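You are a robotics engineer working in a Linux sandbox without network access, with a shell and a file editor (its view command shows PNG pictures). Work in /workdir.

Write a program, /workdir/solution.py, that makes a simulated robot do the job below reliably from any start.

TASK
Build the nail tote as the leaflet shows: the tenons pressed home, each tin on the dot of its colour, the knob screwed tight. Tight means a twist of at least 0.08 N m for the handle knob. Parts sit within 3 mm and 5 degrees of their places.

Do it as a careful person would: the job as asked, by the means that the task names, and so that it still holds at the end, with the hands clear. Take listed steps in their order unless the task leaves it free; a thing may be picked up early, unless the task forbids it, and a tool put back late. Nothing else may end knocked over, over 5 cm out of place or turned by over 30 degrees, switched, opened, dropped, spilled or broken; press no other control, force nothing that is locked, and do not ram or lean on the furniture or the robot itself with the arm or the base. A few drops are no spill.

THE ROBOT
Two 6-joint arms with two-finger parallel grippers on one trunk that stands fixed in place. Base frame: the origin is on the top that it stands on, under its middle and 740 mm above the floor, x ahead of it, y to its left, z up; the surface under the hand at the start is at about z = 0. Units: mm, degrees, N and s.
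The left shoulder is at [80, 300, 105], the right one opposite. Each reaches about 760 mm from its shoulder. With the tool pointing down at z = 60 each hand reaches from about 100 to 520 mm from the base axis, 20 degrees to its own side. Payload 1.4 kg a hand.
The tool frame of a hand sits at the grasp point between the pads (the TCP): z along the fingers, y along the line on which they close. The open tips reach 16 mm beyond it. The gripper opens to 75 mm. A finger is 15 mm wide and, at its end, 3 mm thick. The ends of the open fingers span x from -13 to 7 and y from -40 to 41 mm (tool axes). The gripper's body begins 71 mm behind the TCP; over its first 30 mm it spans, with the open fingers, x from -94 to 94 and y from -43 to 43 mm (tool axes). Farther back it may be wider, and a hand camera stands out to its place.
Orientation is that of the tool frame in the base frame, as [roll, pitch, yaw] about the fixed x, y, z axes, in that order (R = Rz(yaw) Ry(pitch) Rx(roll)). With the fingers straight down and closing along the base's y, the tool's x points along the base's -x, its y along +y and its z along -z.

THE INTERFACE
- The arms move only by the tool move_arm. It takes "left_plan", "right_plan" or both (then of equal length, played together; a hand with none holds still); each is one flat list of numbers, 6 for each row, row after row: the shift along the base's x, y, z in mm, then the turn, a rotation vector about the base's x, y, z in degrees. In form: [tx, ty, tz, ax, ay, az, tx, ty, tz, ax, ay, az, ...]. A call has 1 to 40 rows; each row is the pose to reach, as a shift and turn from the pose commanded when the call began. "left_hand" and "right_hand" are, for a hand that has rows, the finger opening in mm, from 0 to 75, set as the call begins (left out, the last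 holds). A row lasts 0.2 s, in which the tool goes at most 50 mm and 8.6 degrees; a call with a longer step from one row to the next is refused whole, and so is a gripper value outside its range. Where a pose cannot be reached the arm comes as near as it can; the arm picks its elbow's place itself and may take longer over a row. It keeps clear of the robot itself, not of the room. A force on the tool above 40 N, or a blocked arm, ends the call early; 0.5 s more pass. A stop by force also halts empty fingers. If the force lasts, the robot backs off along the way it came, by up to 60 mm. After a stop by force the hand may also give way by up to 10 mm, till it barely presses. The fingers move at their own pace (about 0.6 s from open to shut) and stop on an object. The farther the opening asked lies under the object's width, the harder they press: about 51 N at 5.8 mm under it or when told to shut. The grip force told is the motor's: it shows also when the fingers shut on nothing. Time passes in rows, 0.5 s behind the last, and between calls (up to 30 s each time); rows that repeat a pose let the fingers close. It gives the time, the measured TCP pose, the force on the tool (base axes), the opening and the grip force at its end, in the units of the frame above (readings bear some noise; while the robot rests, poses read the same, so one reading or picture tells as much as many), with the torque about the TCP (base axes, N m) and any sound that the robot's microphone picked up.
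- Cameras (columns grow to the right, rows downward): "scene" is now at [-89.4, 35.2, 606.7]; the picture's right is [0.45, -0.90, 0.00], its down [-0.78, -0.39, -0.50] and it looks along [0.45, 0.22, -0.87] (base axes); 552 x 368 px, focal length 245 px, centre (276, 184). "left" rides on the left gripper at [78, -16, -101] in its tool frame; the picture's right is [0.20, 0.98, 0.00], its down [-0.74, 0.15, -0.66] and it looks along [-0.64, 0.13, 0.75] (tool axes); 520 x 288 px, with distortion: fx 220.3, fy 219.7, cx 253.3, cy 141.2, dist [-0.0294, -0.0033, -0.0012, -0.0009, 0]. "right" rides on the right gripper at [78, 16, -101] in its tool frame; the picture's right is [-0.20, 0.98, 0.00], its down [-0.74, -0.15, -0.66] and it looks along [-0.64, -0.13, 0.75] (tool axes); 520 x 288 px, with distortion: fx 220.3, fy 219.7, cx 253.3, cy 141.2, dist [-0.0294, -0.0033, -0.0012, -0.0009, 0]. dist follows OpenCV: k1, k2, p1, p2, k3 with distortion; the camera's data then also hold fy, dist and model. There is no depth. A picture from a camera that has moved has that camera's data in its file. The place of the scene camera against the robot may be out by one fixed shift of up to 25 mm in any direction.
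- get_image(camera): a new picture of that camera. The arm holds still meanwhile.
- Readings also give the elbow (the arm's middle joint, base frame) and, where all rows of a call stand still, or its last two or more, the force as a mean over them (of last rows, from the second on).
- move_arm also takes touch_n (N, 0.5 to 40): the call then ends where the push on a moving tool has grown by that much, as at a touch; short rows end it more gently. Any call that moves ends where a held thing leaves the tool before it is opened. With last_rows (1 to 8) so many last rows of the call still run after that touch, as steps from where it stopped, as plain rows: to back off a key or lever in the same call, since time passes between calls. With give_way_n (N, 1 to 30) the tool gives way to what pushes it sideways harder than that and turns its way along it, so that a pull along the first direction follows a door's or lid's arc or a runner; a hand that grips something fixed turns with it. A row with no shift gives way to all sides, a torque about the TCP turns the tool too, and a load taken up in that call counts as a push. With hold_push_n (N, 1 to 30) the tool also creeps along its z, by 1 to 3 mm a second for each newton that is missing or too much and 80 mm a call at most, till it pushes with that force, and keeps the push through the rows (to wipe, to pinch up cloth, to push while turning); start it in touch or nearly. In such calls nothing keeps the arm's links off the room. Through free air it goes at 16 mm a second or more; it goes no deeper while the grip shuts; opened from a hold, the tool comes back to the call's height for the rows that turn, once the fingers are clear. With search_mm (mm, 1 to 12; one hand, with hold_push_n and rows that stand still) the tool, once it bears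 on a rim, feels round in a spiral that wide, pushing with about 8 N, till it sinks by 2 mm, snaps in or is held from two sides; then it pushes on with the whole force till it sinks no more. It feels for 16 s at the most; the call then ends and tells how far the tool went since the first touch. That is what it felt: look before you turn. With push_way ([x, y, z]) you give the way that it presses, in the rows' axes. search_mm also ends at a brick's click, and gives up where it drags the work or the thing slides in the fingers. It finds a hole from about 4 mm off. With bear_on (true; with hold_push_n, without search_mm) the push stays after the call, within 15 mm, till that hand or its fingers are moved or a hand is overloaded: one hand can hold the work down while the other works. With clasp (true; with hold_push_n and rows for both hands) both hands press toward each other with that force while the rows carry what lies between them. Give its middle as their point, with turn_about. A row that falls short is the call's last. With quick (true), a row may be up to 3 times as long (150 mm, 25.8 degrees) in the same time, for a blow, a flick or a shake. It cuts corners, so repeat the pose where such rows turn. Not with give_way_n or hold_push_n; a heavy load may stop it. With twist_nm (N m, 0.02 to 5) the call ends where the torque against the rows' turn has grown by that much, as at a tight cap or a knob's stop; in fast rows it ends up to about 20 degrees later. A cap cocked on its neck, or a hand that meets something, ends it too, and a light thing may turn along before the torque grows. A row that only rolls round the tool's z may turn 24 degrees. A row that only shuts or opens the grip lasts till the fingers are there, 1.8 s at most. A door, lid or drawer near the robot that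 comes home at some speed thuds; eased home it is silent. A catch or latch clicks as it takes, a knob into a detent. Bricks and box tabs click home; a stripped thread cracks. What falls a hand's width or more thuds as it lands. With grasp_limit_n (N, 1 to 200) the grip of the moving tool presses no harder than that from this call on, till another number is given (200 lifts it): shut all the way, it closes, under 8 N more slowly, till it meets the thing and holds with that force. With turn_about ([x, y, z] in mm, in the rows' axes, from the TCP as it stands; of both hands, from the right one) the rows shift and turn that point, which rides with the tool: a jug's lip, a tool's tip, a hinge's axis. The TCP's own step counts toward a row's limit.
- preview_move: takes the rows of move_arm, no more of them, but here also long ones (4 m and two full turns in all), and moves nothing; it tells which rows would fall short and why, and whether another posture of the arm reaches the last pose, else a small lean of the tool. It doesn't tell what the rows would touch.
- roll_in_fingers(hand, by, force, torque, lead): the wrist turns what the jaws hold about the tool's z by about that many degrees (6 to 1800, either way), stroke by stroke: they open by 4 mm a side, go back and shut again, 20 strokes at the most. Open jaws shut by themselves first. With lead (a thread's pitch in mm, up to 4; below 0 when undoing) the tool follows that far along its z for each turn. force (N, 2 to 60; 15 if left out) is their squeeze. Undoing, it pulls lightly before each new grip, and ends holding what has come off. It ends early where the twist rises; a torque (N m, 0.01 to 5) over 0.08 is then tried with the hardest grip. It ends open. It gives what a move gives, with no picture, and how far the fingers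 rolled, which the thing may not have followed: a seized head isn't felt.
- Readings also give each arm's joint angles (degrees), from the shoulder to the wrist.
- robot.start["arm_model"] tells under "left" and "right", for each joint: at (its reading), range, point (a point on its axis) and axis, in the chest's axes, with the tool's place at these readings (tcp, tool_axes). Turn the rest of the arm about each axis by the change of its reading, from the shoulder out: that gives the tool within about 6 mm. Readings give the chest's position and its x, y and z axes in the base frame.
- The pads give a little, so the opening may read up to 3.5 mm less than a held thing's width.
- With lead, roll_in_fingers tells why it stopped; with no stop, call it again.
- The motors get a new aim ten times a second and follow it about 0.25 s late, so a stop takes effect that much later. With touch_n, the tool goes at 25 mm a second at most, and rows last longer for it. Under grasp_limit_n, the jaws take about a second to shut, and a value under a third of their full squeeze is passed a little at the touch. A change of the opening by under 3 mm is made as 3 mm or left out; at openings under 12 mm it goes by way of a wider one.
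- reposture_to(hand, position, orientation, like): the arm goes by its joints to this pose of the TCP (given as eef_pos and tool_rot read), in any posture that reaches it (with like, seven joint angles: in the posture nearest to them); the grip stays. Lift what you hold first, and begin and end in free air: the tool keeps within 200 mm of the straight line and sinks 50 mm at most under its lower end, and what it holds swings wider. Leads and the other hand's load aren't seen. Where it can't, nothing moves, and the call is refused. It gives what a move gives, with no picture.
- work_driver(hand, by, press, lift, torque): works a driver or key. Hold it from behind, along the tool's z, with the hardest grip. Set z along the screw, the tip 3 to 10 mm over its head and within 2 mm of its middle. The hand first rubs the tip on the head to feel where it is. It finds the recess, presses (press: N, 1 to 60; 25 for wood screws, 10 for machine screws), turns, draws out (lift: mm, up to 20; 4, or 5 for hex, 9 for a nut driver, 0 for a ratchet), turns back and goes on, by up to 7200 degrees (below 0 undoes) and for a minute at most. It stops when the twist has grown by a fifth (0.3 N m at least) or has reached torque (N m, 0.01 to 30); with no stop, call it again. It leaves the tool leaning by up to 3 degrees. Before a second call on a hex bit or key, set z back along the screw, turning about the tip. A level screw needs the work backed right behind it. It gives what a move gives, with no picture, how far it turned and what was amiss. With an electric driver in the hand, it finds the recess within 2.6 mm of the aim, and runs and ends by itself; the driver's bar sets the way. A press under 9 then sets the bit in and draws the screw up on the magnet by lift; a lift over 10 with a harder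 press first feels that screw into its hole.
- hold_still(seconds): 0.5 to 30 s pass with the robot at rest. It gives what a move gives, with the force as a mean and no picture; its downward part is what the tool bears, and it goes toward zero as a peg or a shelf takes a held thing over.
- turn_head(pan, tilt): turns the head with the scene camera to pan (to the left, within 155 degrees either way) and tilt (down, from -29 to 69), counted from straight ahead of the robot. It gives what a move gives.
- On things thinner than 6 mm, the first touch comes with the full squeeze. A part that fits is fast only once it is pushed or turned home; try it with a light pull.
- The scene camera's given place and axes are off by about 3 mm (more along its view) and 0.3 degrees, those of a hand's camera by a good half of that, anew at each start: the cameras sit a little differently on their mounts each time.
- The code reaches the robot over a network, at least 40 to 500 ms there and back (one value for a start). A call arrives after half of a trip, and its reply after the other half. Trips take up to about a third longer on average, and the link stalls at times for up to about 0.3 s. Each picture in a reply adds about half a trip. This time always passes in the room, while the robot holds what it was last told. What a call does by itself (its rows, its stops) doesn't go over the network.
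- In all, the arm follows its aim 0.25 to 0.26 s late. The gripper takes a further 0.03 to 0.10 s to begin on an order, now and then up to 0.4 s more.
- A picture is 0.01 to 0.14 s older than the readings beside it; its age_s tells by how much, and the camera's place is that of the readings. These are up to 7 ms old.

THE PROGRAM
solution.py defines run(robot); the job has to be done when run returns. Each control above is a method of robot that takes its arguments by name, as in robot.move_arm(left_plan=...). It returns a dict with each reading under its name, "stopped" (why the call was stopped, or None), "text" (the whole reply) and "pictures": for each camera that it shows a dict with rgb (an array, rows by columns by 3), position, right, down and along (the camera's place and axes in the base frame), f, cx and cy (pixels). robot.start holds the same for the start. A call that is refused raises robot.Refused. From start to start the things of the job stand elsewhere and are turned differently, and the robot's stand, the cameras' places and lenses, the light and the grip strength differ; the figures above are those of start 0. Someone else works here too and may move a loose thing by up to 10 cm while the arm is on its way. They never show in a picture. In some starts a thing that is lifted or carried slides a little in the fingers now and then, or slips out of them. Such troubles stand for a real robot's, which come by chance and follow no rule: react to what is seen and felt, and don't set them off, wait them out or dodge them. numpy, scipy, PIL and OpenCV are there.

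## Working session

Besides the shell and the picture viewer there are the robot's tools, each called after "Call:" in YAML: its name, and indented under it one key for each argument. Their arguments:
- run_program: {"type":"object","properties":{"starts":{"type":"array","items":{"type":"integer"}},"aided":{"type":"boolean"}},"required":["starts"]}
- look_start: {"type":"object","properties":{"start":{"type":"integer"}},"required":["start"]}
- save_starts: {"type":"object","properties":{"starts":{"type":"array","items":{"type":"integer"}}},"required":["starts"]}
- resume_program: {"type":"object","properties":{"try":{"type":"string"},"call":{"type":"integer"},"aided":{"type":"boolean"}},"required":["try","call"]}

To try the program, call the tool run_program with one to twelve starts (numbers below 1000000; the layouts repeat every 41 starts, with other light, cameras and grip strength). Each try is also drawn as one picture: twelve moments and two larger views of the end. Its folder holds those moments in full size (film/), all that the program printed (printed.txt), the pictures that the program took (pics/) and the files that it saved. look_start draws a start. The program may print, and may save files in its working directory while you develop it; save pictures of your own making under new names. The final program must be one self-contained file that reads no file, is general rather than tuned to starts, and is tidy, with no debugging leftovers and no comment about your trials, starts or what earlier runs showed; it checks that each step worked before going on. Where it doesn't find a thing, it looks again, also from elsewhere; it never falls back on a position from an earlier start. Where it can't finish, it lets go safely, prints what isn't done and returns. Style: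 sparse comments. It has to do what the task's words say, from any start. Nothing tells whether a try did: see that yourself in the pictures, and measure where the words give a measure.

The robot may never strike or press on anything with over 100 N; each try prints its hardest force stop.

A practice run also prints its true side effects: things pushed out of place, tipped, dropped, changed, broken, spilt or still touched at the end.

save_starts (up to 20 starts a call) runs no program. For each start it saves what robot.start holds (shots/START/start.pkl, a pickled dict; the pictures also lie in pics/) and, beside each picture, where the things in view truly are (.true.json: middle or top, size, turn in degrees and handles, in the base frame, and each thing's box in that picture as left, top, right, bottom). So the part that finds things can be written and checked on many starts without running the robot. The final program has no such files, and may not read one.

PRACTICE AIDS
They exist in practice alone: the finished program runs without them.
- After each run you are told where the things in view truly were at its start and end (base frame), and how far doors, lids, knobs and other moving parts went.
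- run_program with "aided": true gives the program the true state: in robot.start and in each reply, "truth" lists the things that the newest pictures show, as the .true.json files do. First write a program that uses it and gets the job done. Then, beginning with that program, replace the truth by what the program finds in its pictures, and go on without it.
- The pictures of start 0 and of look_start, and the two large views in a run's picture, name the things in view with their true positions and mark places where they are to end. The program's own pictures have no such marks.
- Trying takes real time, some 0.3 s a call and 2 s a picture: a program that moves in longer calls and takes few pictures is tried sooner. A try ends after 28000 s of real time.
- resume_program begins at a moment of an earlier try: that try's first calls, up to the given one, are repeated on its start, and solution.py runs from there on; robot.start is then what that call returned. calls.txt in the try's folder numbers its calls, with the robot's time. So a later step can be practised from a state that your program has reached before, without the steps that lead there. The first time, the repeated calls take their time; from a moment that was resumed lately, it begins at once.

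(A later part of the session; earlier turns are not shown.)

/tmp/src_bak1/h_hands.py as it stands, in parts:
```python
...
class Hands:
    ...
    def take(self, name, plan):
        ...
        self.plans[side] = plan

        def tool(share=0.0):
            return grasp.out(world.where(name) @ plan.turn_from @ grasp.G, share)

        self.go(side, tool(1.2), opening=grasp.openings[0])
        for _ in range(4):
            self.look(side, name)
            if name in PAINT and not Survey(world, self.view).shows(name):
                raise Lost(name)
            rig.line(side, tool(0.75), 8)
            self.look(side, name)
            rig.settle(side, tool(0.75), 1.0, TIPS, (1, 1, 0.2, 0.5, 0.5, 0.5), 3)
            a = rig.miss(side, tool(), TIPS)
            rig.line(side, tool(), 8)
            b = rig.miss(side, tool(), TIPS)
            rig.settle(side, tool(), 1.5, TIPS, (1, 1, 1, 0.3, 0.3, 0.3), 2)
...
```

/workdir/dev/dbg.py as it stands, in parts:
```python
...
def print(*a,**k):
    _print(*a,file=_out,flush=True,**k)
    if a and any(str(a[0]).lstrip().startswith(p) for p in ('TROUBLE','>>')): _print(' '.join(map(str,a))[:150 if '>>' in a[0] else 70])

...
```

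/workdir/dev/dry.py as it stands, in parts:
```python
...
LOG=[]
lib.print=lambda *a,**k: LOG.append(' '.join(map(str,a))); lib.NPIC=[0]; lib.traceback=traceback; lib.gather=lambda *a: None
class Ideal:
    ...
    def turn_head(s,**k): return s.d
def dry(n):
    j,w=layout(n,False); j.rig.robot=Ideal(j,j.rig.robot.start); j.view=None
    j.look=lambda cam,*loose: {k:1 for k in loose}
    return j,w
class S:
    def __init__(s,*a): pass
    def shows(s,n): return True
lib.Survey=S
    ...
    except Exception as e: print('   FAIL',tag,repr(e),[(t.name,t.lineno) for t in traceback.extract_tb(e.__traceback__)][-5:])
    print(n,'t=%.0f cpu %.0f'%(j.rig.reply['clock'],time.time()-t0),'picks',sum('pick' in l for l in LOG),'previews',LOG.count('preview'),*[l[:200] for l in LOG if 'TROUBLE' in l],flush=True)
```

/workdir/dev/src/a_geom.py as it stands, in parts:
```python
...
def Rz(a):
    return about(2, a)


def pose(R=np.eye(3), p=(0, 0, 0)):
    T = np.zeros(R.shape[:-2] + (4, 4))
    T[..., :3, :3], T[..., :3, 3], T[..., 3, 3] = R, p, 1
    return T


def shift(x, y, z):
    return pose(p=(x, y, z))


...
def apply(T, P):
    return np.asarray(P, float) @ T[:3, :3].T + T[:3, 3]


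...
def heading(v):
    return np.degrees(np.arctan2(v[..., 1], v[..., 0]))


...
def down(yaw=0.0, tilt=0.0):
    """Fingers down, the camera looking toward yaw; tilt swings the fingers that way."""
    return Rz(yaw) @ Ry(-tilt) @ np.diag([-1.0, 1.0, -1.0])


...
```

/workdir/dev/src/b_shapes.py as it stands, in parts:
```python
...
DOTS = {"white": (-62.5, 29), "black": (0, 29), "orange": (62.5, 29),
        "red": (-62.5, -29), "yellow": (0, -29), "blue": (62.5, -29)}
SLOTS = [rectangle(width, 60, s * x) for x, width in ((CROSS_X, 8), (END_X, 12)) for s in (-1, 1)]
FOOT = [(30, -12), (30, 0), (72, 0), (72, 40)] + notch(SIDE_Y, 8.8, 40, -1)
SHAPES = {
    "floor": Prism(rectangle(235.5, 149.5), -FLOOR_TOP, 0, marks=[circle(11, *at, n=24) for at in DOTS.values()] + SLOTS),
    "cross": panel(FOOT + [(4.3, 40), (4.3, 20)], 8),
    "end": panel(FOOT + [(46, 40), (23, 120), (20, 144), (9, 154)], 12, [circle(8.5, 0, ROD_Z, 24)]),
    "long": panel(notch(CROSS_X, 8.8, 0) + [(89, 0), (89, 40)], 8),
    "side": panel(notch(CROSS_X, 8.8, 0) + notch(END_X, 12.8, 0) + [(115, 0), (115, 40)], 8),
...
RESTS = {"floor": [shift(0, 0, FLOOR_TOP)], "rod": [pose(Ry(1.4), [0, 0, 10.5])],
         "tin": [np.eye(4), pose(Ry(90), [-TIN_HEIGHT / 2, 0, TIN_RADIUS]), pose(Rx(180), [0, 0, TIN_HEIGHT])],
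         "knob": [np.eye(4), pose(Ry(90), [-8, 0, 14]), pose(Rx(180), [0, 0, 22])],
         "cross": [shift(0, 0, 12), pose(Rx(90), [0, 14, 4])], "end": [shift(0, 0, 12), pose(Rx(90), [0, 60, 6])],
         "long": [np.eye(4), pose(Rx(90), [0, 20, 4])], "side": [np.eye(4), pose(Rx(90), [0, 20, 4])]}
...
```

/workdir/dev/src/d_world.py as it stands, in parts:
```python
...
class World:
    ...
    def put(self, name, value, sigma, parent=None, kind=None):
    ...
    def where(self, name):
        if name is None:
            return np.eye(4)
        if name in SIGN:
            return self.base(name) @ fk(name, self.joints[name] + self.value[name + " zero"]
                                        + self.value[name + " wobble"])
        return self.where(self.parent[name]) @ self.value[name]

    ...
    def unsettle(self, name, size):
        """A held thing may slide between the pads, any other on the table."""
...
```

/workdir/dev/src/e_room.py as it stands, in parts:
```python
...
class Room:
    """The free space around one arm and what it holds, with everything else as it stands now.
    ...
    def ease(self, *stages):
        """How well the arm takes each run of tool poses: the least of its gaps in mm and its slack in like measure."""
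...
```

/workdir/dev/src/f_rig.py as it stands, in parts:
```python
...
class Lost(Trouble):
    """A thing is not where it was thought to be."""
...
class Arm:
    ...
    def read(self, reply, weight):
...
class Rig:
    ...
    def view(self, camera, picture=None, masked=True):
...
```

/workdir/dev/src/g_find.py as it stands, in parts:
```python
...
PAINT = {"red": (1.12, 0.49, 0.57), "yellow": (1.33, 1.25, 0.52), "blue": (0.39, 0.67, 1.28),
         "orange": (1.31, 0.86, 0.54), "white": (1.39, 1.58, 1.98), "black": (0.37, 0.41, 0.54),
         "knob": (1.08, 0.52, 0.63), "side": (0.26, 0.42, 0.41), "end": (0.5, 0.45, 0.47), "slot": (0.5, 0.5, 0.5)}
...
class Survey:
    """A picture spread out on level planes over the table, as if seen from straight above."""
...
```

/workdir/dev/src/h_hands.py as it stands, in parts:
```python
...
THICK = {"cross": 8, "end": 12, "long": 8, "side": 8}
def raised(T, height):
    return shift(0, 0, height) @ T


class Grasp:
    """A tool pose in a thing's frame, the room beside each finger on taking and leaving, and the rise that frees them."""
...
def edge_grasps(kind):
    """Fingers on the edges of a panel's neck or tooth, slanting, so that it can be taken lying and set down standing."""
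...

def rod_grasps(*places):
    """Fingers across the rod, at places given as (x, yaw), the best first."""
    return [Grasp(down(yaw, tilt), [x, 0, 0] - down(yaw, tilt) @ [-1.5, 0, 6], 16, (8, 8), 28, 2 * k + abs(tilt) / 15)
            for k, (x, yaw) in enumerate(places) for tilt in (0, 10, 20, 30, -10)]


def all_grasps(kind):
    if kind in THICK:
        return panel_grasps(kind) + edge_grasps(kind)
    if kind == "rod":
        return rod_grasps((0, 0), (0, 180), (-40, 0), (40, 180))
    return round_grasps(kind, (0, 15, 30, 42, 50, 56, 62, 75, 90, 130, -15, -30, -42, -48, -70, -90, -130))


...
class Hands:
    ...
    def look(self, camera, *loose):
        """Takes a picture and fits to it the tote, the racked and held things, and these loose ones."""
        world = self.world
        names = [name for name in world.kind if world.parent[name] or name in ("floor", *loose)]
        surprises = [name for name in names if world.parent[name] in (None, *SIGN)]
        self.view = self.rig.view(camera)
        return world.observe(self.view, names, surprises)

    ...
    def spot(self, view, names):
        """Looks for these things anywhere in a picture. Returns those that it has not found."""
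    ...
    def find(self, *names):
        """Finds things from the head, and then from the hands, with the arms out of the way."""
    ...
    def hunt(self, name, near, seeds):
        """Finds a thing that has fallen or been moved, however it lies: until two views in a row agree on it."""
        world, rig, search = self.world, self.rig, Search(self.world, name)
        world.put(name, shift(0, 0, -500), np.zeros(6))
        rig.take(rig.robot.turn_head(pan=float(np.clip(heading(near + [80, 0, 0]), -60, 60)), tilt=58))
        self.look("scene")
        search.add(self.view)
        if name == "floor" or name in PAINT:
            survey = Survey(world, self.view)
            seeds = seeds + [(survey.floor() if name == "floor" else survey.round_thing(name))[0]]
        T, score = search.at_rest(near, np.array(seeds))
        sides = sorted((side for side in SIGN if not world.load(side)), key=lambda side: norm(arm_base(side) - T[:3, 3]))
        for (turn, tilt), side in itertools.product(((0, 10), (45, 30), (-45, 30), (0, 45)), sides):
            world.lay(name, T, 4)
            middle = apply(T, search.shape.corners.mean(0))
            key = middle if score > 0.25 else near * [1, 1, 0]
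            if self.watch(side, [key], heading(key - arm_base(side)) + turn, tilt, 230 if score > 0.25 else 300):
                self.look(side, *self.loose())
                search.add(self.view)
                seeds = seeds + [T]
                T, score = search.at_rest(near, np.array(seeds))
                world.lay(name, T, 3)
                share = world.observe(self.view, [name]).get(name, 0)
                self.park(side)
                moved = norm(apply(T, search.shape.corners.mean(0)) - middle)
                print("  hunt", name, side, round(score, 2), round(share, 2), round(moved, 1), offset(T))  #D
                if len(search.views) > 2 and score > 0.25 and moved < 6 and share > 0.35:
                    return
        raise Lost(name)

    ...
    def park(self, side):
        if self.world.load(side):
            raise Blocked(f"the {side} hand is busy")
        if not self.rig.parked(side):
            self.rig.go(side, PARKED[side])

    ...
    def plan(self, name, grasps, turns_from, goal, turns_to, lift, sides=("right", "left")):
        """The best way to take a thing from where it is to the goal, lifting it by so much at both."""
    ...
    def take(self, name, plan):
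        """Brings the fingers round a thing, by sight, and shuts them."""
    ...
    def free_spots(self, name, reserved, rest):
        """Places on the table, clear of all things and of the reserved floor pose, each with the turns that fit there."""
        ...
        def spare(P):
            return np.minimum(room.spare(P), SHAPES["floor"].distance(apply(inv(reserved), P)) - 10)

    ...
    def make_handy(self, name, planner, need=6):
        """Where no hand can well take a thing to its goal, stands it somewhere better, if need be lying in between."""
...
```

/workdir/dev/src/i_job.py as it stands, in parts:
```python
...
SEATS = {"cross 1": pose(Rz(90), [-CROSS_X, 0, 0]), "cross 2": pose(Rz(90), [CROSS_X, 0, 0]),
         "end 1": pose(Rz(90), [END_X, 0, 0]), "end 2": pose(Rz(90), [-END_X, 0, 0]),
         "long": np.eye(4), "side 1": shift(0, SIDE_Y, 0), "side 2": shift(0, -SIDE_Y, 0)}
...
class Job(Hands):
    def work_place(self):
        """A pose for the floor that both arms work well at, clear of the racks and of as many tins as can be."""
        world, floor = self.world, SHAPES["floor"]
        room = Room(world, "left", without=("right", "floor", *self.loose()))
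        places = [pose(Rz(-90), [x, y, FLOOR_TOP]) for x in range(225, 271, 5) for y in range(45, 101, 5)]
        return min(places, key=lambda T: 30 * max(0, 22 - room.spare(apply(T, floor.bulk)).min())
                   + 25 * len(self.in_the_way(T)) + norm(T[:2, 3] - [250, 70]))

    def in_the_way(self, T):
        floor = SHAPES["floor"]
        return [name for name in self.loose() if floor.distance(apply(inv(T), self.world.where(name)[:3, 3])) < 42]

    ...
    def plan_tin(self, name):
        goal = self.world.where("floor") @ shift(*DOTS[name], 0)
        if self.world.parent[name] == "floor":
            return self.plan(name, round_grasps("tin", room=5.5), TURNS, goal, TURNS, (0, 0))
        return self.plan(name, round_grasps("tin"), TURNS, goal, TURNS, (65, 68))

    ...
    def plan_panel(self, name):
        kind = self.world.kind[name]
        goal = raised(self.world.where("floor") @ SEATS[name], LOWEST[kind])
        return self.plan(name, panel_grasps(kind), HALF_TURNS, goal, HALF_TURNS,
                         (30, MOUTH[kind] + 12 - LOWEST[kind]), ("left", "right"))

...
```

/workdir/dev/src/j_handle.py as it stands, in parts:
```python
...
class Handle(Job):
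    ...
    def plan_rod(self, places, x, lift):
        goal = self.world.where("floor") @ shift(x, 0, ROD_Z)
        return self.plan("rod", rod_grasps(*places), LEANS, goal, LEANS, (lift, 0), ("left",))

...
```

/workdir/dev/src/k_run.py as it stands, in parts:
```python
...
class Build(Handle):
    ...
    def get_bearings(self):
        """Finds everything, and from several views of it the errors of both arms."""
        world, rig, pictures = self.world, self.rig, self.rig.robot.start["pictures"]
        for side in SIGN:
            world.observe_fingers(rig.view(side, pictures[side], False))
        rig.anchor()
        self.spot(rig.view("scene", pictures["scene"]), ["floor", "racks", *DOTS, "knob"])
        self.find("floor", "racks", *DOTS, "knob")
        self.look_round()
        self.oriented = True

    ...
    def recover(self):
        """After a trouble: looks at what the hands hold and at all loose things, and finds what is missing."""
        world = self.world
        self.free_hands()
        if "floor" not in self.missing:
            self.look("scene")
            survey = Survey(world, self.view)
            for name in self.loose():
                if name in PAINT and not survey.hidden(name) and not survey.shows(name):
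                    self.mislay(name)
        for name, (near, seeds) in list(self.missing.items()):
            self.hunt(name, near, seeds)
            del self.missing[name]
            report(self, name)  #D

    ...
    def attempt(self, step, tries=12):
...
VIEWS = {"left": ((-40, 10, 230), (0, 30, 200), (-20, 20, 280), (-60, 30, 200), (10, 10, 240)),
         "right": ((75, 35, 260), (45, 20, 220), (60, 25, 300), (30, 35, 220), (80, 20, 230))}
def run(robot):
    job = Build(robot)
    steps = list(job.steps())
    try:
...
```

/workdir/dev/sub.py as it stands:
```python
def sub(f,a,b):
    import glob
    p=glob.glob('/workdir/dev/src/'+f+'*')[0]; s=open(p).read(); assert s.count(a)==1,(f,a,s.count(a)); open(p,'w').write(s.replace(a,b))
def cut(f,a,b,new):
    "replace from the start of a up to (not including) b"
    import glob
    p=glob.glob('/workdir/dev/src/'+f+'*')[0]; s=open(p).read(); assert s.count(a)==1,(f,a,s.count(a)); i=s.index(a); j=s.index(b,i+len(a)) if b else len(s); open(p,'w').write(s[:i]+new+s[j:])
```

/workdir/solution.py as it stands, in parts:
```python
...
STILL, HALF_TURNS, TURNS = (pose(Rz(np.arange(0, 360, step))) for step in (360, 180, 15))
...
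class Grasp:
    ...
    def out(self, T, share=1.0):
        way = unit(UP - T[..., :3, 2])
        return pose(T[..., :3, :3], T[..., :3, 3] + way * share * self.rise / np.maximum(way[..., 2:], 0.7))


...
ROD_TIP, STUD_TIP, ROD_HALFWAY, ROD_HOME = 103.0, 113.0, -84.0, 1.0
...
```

```bash
cd /workdir/dev; python3 - <<'E'
from sub import *
import re
s=open('src/h_hands.py').read().replace('name in PAINT','name in ROUND'); open('src/h_hands.py','w').write(s)
sub('k_','if name in PAINT and','if name in ROUND and')
sub('b_','SLOTS = [','ROUND = (*DOTS, "knob")\nSLOTS = [')
sub('k_','''        self.spot(rig.view("scene", pictures["scene"]), ["floor", "racks", *DOTS, "knob"])
        self.find("floor", "racks", *DOTS, "knob")''','''        self.spot(rig.view("scene", pictures["scene"]), ["floor", "racks", *ROUND])
        self.find("floor", "racks", *ROUND)''')
sub('k_','''        if "floor" not in self.missing:
            self.look("scene")
''','''        if "floor" not in self.missing:
            self.rig.take(self.rig.robot.turn_head(pan=10, tilt=60))
            if self.look("scene").get("floor", 0) < 0.35 and not world.parent["floor"]:
                world.unsettle("floor", 12.0)
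                self.look("scene")
''')
sub('k_','''(80, 20, 230))}
def run''','''(80, 20, 230))}


def run''')
sub('h_','''            if share < 0.5 and not Survey(world, self.view).shows(name) if name in ROUND else share < 0.35 * (name == "floor"):
                raise Lost(name)''','''            if name in ROUND and share < 0.5 and not Survey(world, self.view).shows(name) or name == "floor" and share < 0.35:
                raise Lost(name)''')
E
sed -i 's/lib.gather=lambda \*a: None/lib.gather=lib.report=lambda *a: None/' dry.py
cat > dry2.py <<'E'
from dry import *
import collections
rng=np.random.default_rng(int(sys.argv[1])); res=collections.defaultdict(list)
for trial in range(int(sys.argv[2])):
    n=rng.integers(30); j,w=dry(n); name=sys.argv[3:][trial%len(sys.argv[3:])].replace('_',' '); LOG.clear(); kind=w.kind[name]
    j.park('left'); j.park('right'); j.oriented=True
    place=j.work_place()
    for k in j.in_the_way(place): w.value[k]=next(j.free_spots(k,place,0))[0]
    w.value['floor']=place
    for k in SEATS:
        if k==name: break
        w.put(k,SEATS[k],[1]*6,'floor')
    if name in ('rod','knob'):
        for k in DOTS: w.put(k,shift(*DOTS[k],0),[1]*6,'floor')
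    a=w.where(name)[:2,3]; w.put(name,shift(0,0,-500),[1]*6); room=Room(w,'left',without=(name,'right'))
    for _ in range(1000):
        rest=RESTS[kind][min(1,len(RESTS[kind])-1) if rng.random()<.85 else -1]; xy=a+(place[:2,3]-a)*rng.random()+rng.normal(size=2)*45
        T=pose(Rz(rng.uniform(0,360)),[*xy,0])@rest
        for z in (0,14,24,54)[:4 if kind in THICK else 1]:
            if room.spare(apply(raised(T,z),SHAPES[kind].points)).min()>-.6: break
        else: continue
        break
    w.put(name,raised(T,z),[1]*6); t0=time.time()
    planner={'tin':lambda:j.plan_tin(name),'knob':j.plan_knob,'rod':lambda:j.plan_rod([(-36, 180), (-25, 180)], ROD_HALFWAY, 40)}.get(kind,lambda:j.plan_panel(name))
    try: j.attempt(lambda:j.make_handy(name,planner,{'tin':6,'knob':6,'rod':2}.get(kind,0)),3); e=planner().ease
    except Trouble as t: e=-99
    print(n,name,xy.round(),z,'yaw %.0f'%heading(T[:,0]),'ease %.1f'%e,'cpu %.0f'%(time.time()-t0),[l.split()[3 if ' ' in name else 2][0]+l.split()[4 if ' ' in name else 3] for l in LOG if 'aside' in l],*[l[:60] for l in LOG if 'TROUBLE' in l],flush=True)
E
(timeout 550 python3 dry2.py 1 24 end_1 end_2 cross_2 > /tmp/o1 2>&1 &) ; timeout 550 python3 dry2.py 2 24 red blue knob rod; sleep 15; cat /tmp/o1
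```

```text
14 end 1 [302. 297.] 24 yaw -89 ease -5.2 cpu 2 []
Traceback (most recent call last):
  File "/workdir/dev/dry2.py", line 25, in <module>
    try: j.attempt(lambda:j.make_handy(name,planner,{'tin':6,'knob':6,'rod':2}.get(kind,0)),3); e=planner().ease
         ~~~~~~~~~^^^^^^^^^^^^^^^^^^^^^^^^^^^^^^^^^^^^^^^^^^^^^^^^^^^^^^^^^^^^^^^^^^^^^^^^^^^^
  File "all.py", line 2378, in attempt
  File "/workdir/dev/dry2.py", line 25, in <lambda>
    try: j.attempt(lambda:j.make_handy(name,planner,{'tin':6,'knob':6,'rod':2}.get(kind,0)),3); e=planner().ease
                          ~~~~~~~~~~~~^^^^^^^^^^^^^^^^^^^^^^^^^^^^^^^^^^^^^^^^^^^^^^^^^^^^^
  File "all.py", line 1793, in make_handy
  File "all.py", line 1781, in move_aside
  File "all.py", line 1732, in put_down
  File "all.py", line 1525, in inspect
  File "all.py", line 1505, in look_both
  File "all.py", line 1306, in add
AttributeError: 'NoneType' object has no attribute 'rgb'Traceback (most recent call last):
  File "/workdir/dev/dry2.py", line 25, in <module>
    try: j.attempt(lambda:j.make_handy(name,planner,{'tin':6,'knob':6,'rod':2}.get(kind,0)),3); e=planner().ease
         ~~~~~~~~~^^^^^^^^^^^^^^^^^^^^^^^^^^^^^^^^^^^^^^^^^^^^^^^^^^^^^^^^^^^^^^^^^^^^^^^^^^^^
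  File "all.py", line 2378, in attempt
  File "/workdir/dev/dry2.py", line 25, in <lambda>
    try: j.attempt(lambda:j.make_handy(name,planner,{'tin':6,'knob':6,'rod':2}.get(kind,0)),3); e=planner().ease
                          ~~~~~~~~~~~~^^^^^^^^^^^^^^^^^^^^^^^^^^^^^^^^^^^^^^^^^^^^^^^^^^^^^
  File "all.py", line 1793, in make_handy
  File "all.py", line 1781, in move_aside
  File "all.py", line 1732, in put_down
  File "all.py", line 1525, in inspect
  File "all.py", line 1505, in look_both
  File "all.py", line 1306, in add
AttributeError: 'NoneType' object has no attribute 'rgb'
```

```bash
cd /workdir/dev; sed -i 's/j.look=lambda cam,\*loose: {k:1 for k in loose}/j.look=lambda cam,*loose: {k:1 for k in w.kind}/' dry.py; sed -i 's/    def shows(s,n): return True/    def shows(s,n): return True\n    def hidden(s,n): return False/' dry.py
(timeout 550 python3 dry2.py 1 24 end_1 end_2 cross_2 > /tmp/o1 2>&1 &) ; timeout 550 python3 dry2.py 2 24 red blue knob rod; sleep 15; cat /tmp/o1
```

```text
25 red [466.  50.] 0 yaw -158 ease 12.2 cpu 1 ['r1.9']
7 blue [ 526. -150.] 0 yaw -172 ease 13.0 cpu 1 ['r14.5']
18 knob [ 197. -225.] 0 yaw -139 ease 23.1 cpu 8 ['r1.5', 'r4.6']
0 rod [332. 255.] 0 yaw -163 ease -15.9 cpu 0 []
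17 red [ 235. -241.] 0 yaw -14 ease 12.2 cpu 4 ['r14.4', 'r10.6']
23 blue [ 397. -189.] 0 yaw 55 ease 12.1 cpu 1 ['l2.0']
5 knob [ 347. -168.] 0 yaw -42 ease -138.8 cpu 8 []
15 rod [363. 192.] 0 yaw 97 ease 8.9 cpu 0 []
8 red [453. -96.] 0 yaw -108 ease 12.2 cpu 3 ['r12.4', 'r8.2']
21 blue [ 288. -197.] 0 yaw -118 ease 13.0 cpu 1 ['r14.5']
27 knob [396. -18.] 0 yaw 61 ease 23.1 cpu 1 ['l4.6']
21 rod [358. 237.] 0 yaw -87 ease 8.9 cpu 0 []
6 red [ 189. -187.] 0 yaw -123 ease 12.2 cpu 3 ['r11.5', 'r7.2']
8 blue [ 518. -205.] 0 yaw 122 ease 12.7 cpu 5 ['r10.0', 'r4.1']
14 knob [ 295. -100.] 0 yaw -133 ease 23.1 cpu 1 ['r1.3']
19 rod [361. 338.] 0 yaw -133 ease 8.9 cpu 0 ['l1.9']
6 red [ 208. -155.] 0 yaw -5 ease 12.2 cpu 3 ['r20.1', 'r5.0']
16 blue [ 304. -138.] 0 yaw 90 ease 12.2 cpu 4 ['r11.6', 'r6.2']
21 knob [159. -52.] 0 yaw -5 ease -95.3 cpu 6 []
18 rod [384. 289.] 0 yaw -108 ease 8.9 cpu 0 []
18 red [457. -16.] 0 yaw -70 ease 12.2 cpu 2 ['r3.0']
20 blue [ 239. -135.] 0 yaw 129 ease 12.2 cpu 1 ['l11.0']
29 knob [ 240. -209.] 0 yaw 175 ease 23.1 cpu 7 ['r15.8', 'r4.6']
24 rod [433. 288.] 0 yaw -5 ease -85.5 cpu 0 []
14 end 1 [302. 297.] 24 yaw -89 ease -5.2 cpu 2 []
15 end 2 [283. 385.] 24 yaw 163 ease 3.5 cpu 1 ['l1.7']
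29 cross 2 [246. 285.] 24 yaw 101 ease -120.0 cpu 1 []
4 end 1 [129.  -5.] 14 yaw -165 ease 11.5 cpu 1 ['l12.7']
27 end 2 [241. 180.] 54 yaw -136 ease 16.8 cpu 2 ['l14.1', 'l5.3']
8 cross 2 [302. 185.] 14 yaw -170 ease 20.1 cpu 5 ['l9.6', 'l4.7']
26 end 1 [284. 249.] 24 yaw 53 ease 18.6 cpu 1 ['l10.6']
13 end 2 [283. 129.] 54 yaw -71 ease 11.3 cpu 1 ['l12.8']
10 cross 2 [293. 108.] 54 yaw 170 ease 22.5 cpu 1 ['l34.3']
5 end 1 [268. 131.] 54 yaw -148 ease 11.5 cpu 1 ['l7.1']
26 end 2 [188.  98.] 54 yaw -122 ease 11.4 cpu 1 ['l11.3']
0 cross 2 [212. 221.] 24 yaw 152 ease 20.3 cpu 1 ['l7.5']
18 end 1 [225. 314.] 24 yaw 155 ease 11.4 cpu 1 ['l3.7']
3 end 2 [290. 236.] 24 yaw -164 ease 21.1 cpu 1 ['l6.7']
26 cross 2 [290. 280.] 24 yaw 93 ease 16.2 cpu 3 ['l7.4', 'l10.3']
5 end 1 [270. 117.] 54 yaw 152 ease 16.3 cpu 1 ['l2.7']
14 end 2 [343. 168.] 54 yaw 131 ease 11.5 cpu 1 ['l10.6']
19 cross 2 [211. 223.] 14 yaw 102 ease -86.3 cpu 4 []
5 end 1 [299. 127.] 24 yaw -75 ease -4.1 cpu 0 []
9 end 2 [260. 190.] 14 yaw -180 ease 19.5 cpu 2 ['l8.1']
16 cross 2 [293. 323.] 24 yaw -77 ease 40.0 cpu 1 ['l9.9']
2 end 1 [241. 166.] 54 yaw -13 ease 16.0 cpu 1 ['r7.6']
14 end 2 [219. 114.] 54 yaw 83 ease -193.4 cpu 3 []
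12 cross 2 [160. 264.] 0 yaw -110 ease -0.0 cpu 0 []
```

```bash
cd /workdir/dev; python3 - <<'E'
from sub import *
cut('h_','def rod_grasps','def all_grasps','''def rod_grasps(*places, depth=6):
    """Fingers across the rod, at places given as (x, yaw), the best first."""
    return [Grasp(down(yaw, tilt), [x, 0, 0] - down(yaw, tilt) @ [-1.5, 0, depth], 16, (8, 8), 28, 2 * k + abs(tilt) / 15)
            for k, (x, yaw) in enumerate(places) for tilt in (0, 10, 20, 30, -10)]


''')
sub('h_','rod_grasps((0, 0), (0, 180), (-40, 0), (40, 180))','rod_grasps(*itertools.product((-20, -60, 25), (0, 180)), depth=10)')
E
cat >> dry2.py <<'E'
    if e<0:
        like=LIKE_POSES.get(kind,HALF_TURNS); here=w.where(name); out=[]
        for g in all_grasps(kind):
            p=j.plan(name,[g],like,here,like,(65,65))
            if p.ease>-2: out.append('%s%.0f@%.0f/%.0f'%(p.side[0],p.ease,g.G[2,3],np.degrees(np.arccos(-g.G[2,2]))*np.sign(-g.G[2,0])))
        print('    tilt %.0f'%np.degrees(np.arccos(here[2,2])),'picks',*out,'| spots',[len(list(j.free_spots(name,place,r))) for r in range(min(2,len(RESTS[kind])))])
E
(timeout 550 python3 dry2.py 1 36 end_1 end_2 cross_2 > /tmp/o1 2>&1 &) ; timeout 550 python3 dry2.py 2 24 red blue knob rod | grep -B1 picks; sleep 25; grep -B1 picks /tmp/o1
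```

```text
0 rod [332. 255.] 0 yaw -163 ease -15.9 cpu 2 []
    tilt 1 picks l1@10/0 l8@10/10 l2@9/20 l16@10/0 l10@10/10 l5@9/20 l2@8/30 l23@10/-10 | spots [34]
--
5 knob [ 347. -168.] 0 yaw -42 ease -138.8 cpu 8 []
    tilt 90 picks r9@13/62 r32@11/75 r31@8/90 l5@3/130 r27@12/-90 l-2@5/-130 | spots [50, 50]
--
21 knob [159. -52.] 0 yaw -5 ease -95.3 cpu 6 []
    tilt 90 picks l-0@3/130 r10@14/-70 r16@12/-90 r-0@5/-130 | spots [50, 50]
14 end 1 [302. 297.] 24 yaw -89 ease -5.2 cpu 2 []
    tilt 90 picks l10@132/-90 l4@110/-70 l8@108/-90 | spots [29, 13]
--
29 cross 2 [246. 285.] 24 yaw 101 ease -120.0 cpu 1 []
    tilt 90 picks l-0@36/70 l-0@32/90 l3@36/70 l8@32/90 | spots [14, 11]
--
19 cross 2 [211. 223.] 14 yaw 102 ease -86.3 cpu 3 []
    tilt 90 picks l15@36/70 l21@32/90 l7@36/70 l8@32/90 | spots [39, 32]
5 end 1 [299. 127.] 24 yaw -75 ease -4.1 cpu 0 []
    tilt 90 picks r-1@133/70 | spots [25, 4]
--
14 end 2 [219. 114.] 54 yaw 83 ease -193.4 cpu 2 []
    tilt 90 picks l22@130/90 l25@104/90 | spots [29, 12]
12 cross 2 [160. 264.] 0 yaw -110 ease -0.0 cpu 0 []
    tilt 90 picks l-2@35/-15 l-0@35/8 l-2@35/8 | spots [17, 16]
--
29 end 1 [308. 319.] 24 yaw -75 ease -2.7 cpu 1 []
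    tilt 90 picks l5@135/-70 l8@132/-90 l1@114/-42 l2@113/-50 l7@110/-70 l8@108/-90 | spots [13, 0]
14 end 2 [349.  78.] 54 yaw 104 ease -238.4 cpu 0 []
    tilt 90 picks | spots [32, 14]
--
17 cross 2 [247. 238.] 24 yaw 63 ease -4.2 cpu 2 []
    tilt 90 picks l-0@36/70 l8@32/90 l0@36/70 l29@32/90 | spots [25, 20]
```

```bash
cd /workdir/dev; cat > q31.py <<'E'
from dry import *
j,w=dry(0); j.park('left'); j.park('right')
for k in list(w.kind): w.value[k]=shift(0,0,-900); w.parent[k]=None
w.value['racks']=shift(2000,0,0)
for kind,gs in (('end',edge_grasps('end')[:8]),('cross',edge_grasps('cross')[:8]),('tin',all_grasps('tin')[4:]),('knob',all_grasps('knob')[4:])):
  for g in gs:
    room=Room(w,'left',g.openings[1],('right',),False); out=[]
    for rest in RESTS[kind][:2]:
      for x,y in ((150,100),(260,150),(260,0),(360,100),(450,100),(400,-100)):
        T=shift(x,y,0)@np.r_[TURNS@rest,TURNS@rest@HALF_TURNS[1]]@g.G; e=room.ease(T,g.out(T,.5),g.out(T),raised(T,65)); out.append('%3.0f/%2d'%(max(e.max(),-9),(e>1).sum()))
      out.append('|')
    print(kind,'%4.0f'%(np.degrees(np.arccos(-g.G[2,2]))*np.sign(-g.G[2,0]+1e-9) if kind in ('tin','knob') else np.degrees(np.arccos(-g.G[2,2]))*np.sign(-g.G[2,0])),*out)
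E
python3 q31.py
```

```text
end  -42  18/ 4  19/ 8  31/ 6  40/ 6  30/ 4   8/ 2 |   9/ 3   9/ 5   9/ 9   9/11   9/10   9/ 9 |
end  -50  18/ 4  30/ 8  30/ 6  40/ 6  38/ 4   5/ 2 |  10/ 4  10/ 7  10/10  10/12  10/11  10/ 9 |
end  -70  14/ 4  33/ 8  39/ 4  40/ 4  40/ 4  36/ 2 |  13/ 7  13/10  13/14  13/14  13/12  13/ 8 |
end  -90  -9/ 0  -9/ 0  -9/ 0  -9/ 0  -9/ 0  -9/ 0 |  15/12  15/14  15/15  15/15  15/15  -9/ 0 |
end   45  30/16  40/16  40/18  40/18  40/18  40/12 |  -1/ 0  -1/ 0  -3/ 0  -3/ 0  -6/ 0  -6/ 0 |
end   55  24/10  34/16  40/18  40/18  40/18  40/16 |  13/ 7  13/ 9  13/ 5  13/ 7  13/ 6  13/ 4 |
end   70  18/ 4  32/10  40/18  40/18  40/18  40/18 |  15/10  15/14  15/ 9  15/ 9  15/ 5  15/ 3 |
end   90  -9/ 0  -5/ 0  31/14  38/14  40/16  40/16 |  15/14  15/18  15/15  15/15  15/ 6  -1/ 0 |
cross  -42  19/ 8  40/16  40/12  40/12  40/ 8  38/ 6 |   9/ 5   9/ 9   9/12   9/12   9/11   9/ 9 |
cross  -50  19/ 8  40/16  40/10  40/12  40/ 8  40/ 6 |  10/ 7  10/11  10/12  10/12  10/12  10/ 9 |
cross  -70  -9/ 0  -9/ 0  -1/ 0  -1/ 0  -0/ 0  -9/ 0 |  13/13  13/14  13/15  13/14  13/13  13/ 7 |
cross  -90  -9/ 0  -9/ 0  -9/ 0  -9/ 0  -9/ 0  -9/ 0 |  15/16  15/16  15/16  15/16  15/11  -9/ 0 |
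cross   45  40/14  40/24  40/24  40/22  40/20  40/18 |  -5/ 0  -6/ 0  -1/ 0  -6/ 0  -6/ 0  -5/ 0 |
cross   55  38/12  40/20  40/22  40/22  40/20  40/18 |  13/ 6  13/12  13/ 7  13/ 8  13/ 4  13/ 3 |
cross   70  -9/ 0  -9/ 0  -6/ 0  -9/ 0  -9/ 0  -9/ 0 |  15/16  15/18  15/ 8  15/ 9  15/ 5  15/ 2 |
cross   90  -9/ 0  -9/ 0  -9/ 0  -9/ 0  -1/ 0  -2/ 0 |  15/18  15/17  15/17  15/16  15/ 7  -9/ 0 |
tin   50  32/12  40/20  40/22  40/22  40/22  40/18 |  30/ 6  30/10  30/ 7  30/ 7  30/ 4  30/ 3 |
tin   56  23/10  23/20  23/22  23/22  23/22  23/20 |  35/ 8  40/12  40/ 7  40/ 7  40/ 5  32/ 3 |
tin   62  -1/ 0  -5/ 0  -6/ 0  -6/ 0  -6/ 0  -6/ 0 |  35/10  40/12  40/ 8  40/ 8  40/ 5  26/ 3 |
tin   75  -9/ 0  -1/ 0  -9/ 0  -9/ 0  -9/ 0  -9/ 0 |  35/18  40/18  40/ 9  40/ 9  40/ 6   2/ 1 |
tin   90  -9/ 0  -9/ 0  -9/ 0  -9/ 0  -7/ 0  -2/ 0 |  33/17  40/16  40/17  40/17  23/ 7  -9/ 0 |
tin  130  -9/ 0  -9/ 0  -9/ 0  -9/ 0  -9/ 0  -9/ 0 |  28/ 8  40/12  40/13  40/13  40/12  40/ 9 |
tin  -15  34/32  40/28  40/14  40/14  31/ 8  -9/ 0 |  -9/ 0  -9/ 0  -2/ 0  -2/ 0  -9/ 0  -9/ 0 |
tin  -30  34/14  40/16  40/14  40/14  40/ 8  14/ 4 |  -0/ 0  -6/ 0  -8/ 0  -8/ 0  -9/ 0  -9/ 0 |
tin  -42  31/14  40/20  40/12  40/12  40/ 8  36/ 6 |  28/ 6  30/10  30/12  30/12  30/11  30/10 |
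tin  -48  30/12  37/18  37/12  37/12  37/ 8  37/ 6 |  30/ 7  40/12  40/13  40/13  40/11  40/ 9 |
tin  -70  -3/ 0  -6/ 0  -9/ 0  -9/ 0  -5/ 0  -9/ 0 |  25/14  40/14  40/15  40/15  40/13  10/ 4 |
tin  -90  -9/ 0  -9/ 0  -9/ 0  -9/ 0  -9/ 0  -9/ 0 |  28/16  40/16  40/16  40/16  21/ 8  -9/ 0 |
tin -130  -9/ 0  -9/ 0  -9/ 0  -9/ 0  -9/ 0  -9/ 0 |  30/ 6  30/11  30/ 7  30/ 7  30/ 5  30/ 3 |
knob   50   5/12   5/20   5/24   5/24   5/22   5/20 |  17/ 7  17/12  17/ 7  17/ 7  17/ 5  17/ 3 |
knob   56  -1/ 0  -9/ 0  -7/ 0  -7/ 0  -9/ 0  -9/ 0 |  36/ 8  36/11  36/ 8  36/ 8  36/ 5  34/ 3 |
knob   62  -5/ 0  -1/ 0  -9/ 0  -9/ 0  -9/ 0  -9/ 0 |  38/12  38/12  38/ 8  38/ 8  38/ 5  27/ 3 |
knob   75  -9/ 0  -1/ 0  -9/ 0  -9/ 0  -9/ 0  -9/ 0 |  35/18  40/18  40/10  40/10  40/ 6   1/ 0 |
knob   90  -9/ 0  -9/ 0  -9/ 0  -9/ 0  -3/ 0  -0/ 0 |  31/17  40/16  40/16  40/16  26/ 8  -9/ 0 |
knob  130  -9/ 0  -9/ 0  -9/ 0  -9/ 0  -9/ 0  -9/ 0 |  31/ 8  33/12  33/13  33/13  33/12  33/ 9 |
knob  -15  23/34  23/36  23/20  23/20  23/12   1/ 0 |  -9/ 0  -9/ 0  -9/ 0  -9/ 0  -9/ 0  -9/ 0 |
knob  -30  22/22  22/24  22/16  22/16  22/10  22/ 6 |  -2/ 0  -7/ 0  -9/ 0  -9/ 0  -9/ 0  -9/ 0 |
knob  -42   1/12   1/24   1/14   1/14   1/10   1/ 6 |  18/ 6  18/11  18/12  18/12  18/11  18/10 |
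knob  -48  -4/ 0  -8/ 0  -9/ 0  -9/ 0  -0/ 0  -9/ 0 |  31/ 8  32/12  32/13  32/13  32/11  32/ 9 |
knob  -70  -9/ 0  -9/ 0  -9/ 0  -9/ 0  -9/ 0  -9/ 0 |  27/14  40/14  40/15  40/15  40/13   8/ 3 |
knob  -90  -9/ 0  -9/ 0  -9/ 0  -9/ 0  -9/ 0  -9/ 0 |  30/17  40/16  40/16  40/16  26/ 9  -9/ 0 |
knob -130  -9/ 0  -9/ 0  -9/ 0  -9/ 0  -9/ 0  -9/ 0 |  17/ 6  17/12  17/ 7  17/ 7  17/ 5  17/ 3 |
```

```bash
cd /workdir/dev; wc -l src/*.py; cat build.sh; cat sub.py
```

```text
   194 src/a_geom.py
   159 src/b_shapes.py
   124 src/c_vision.py
   242 src/d_world.py
   158 src/e_room.py
   298 src/f_rig.py
   223 src/g_find.py
   399 src/h_hands.py
   267 src/i_job.py
   223 src/j_handle.py
   132 src/k_run.py
  2419 total
#!/bin/bash
# with an argument: development build (keeps the lines marked #D); without: the final file
cd /workdir/dev; if [ -n "$1" ]; then cat src/*.py dbg.py $1 > ../solution.py; else cat src/*.py | sed '/#D$/d' > ../solution.py; fi; python3 -m py_compile ../solution.py && rm -rf ../__pycache__
def sub(f,a,b):
    import glob
    p=glob.glob('/workdir/dev/src/'+f+'*')[0]; s=open(p).read(); assert s.count(a)==1,(f,a,s.count(a)); open(p,'w').write(s.replace(a,b))
def cut(f,a,b,new):
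    "replace from the start of a up to (not including) b"
    import glob
    p=glob.glob('/workdir/dev/src/'+f+'*')[0]; s=open(p).read(); assert s.count(a)==1,(f,a,s.count(a)); i=s.index(a); j=s.index(b,i+len(a)) if b else len(s); open(p,'w').write(s[:i]+new+s[j:])
```

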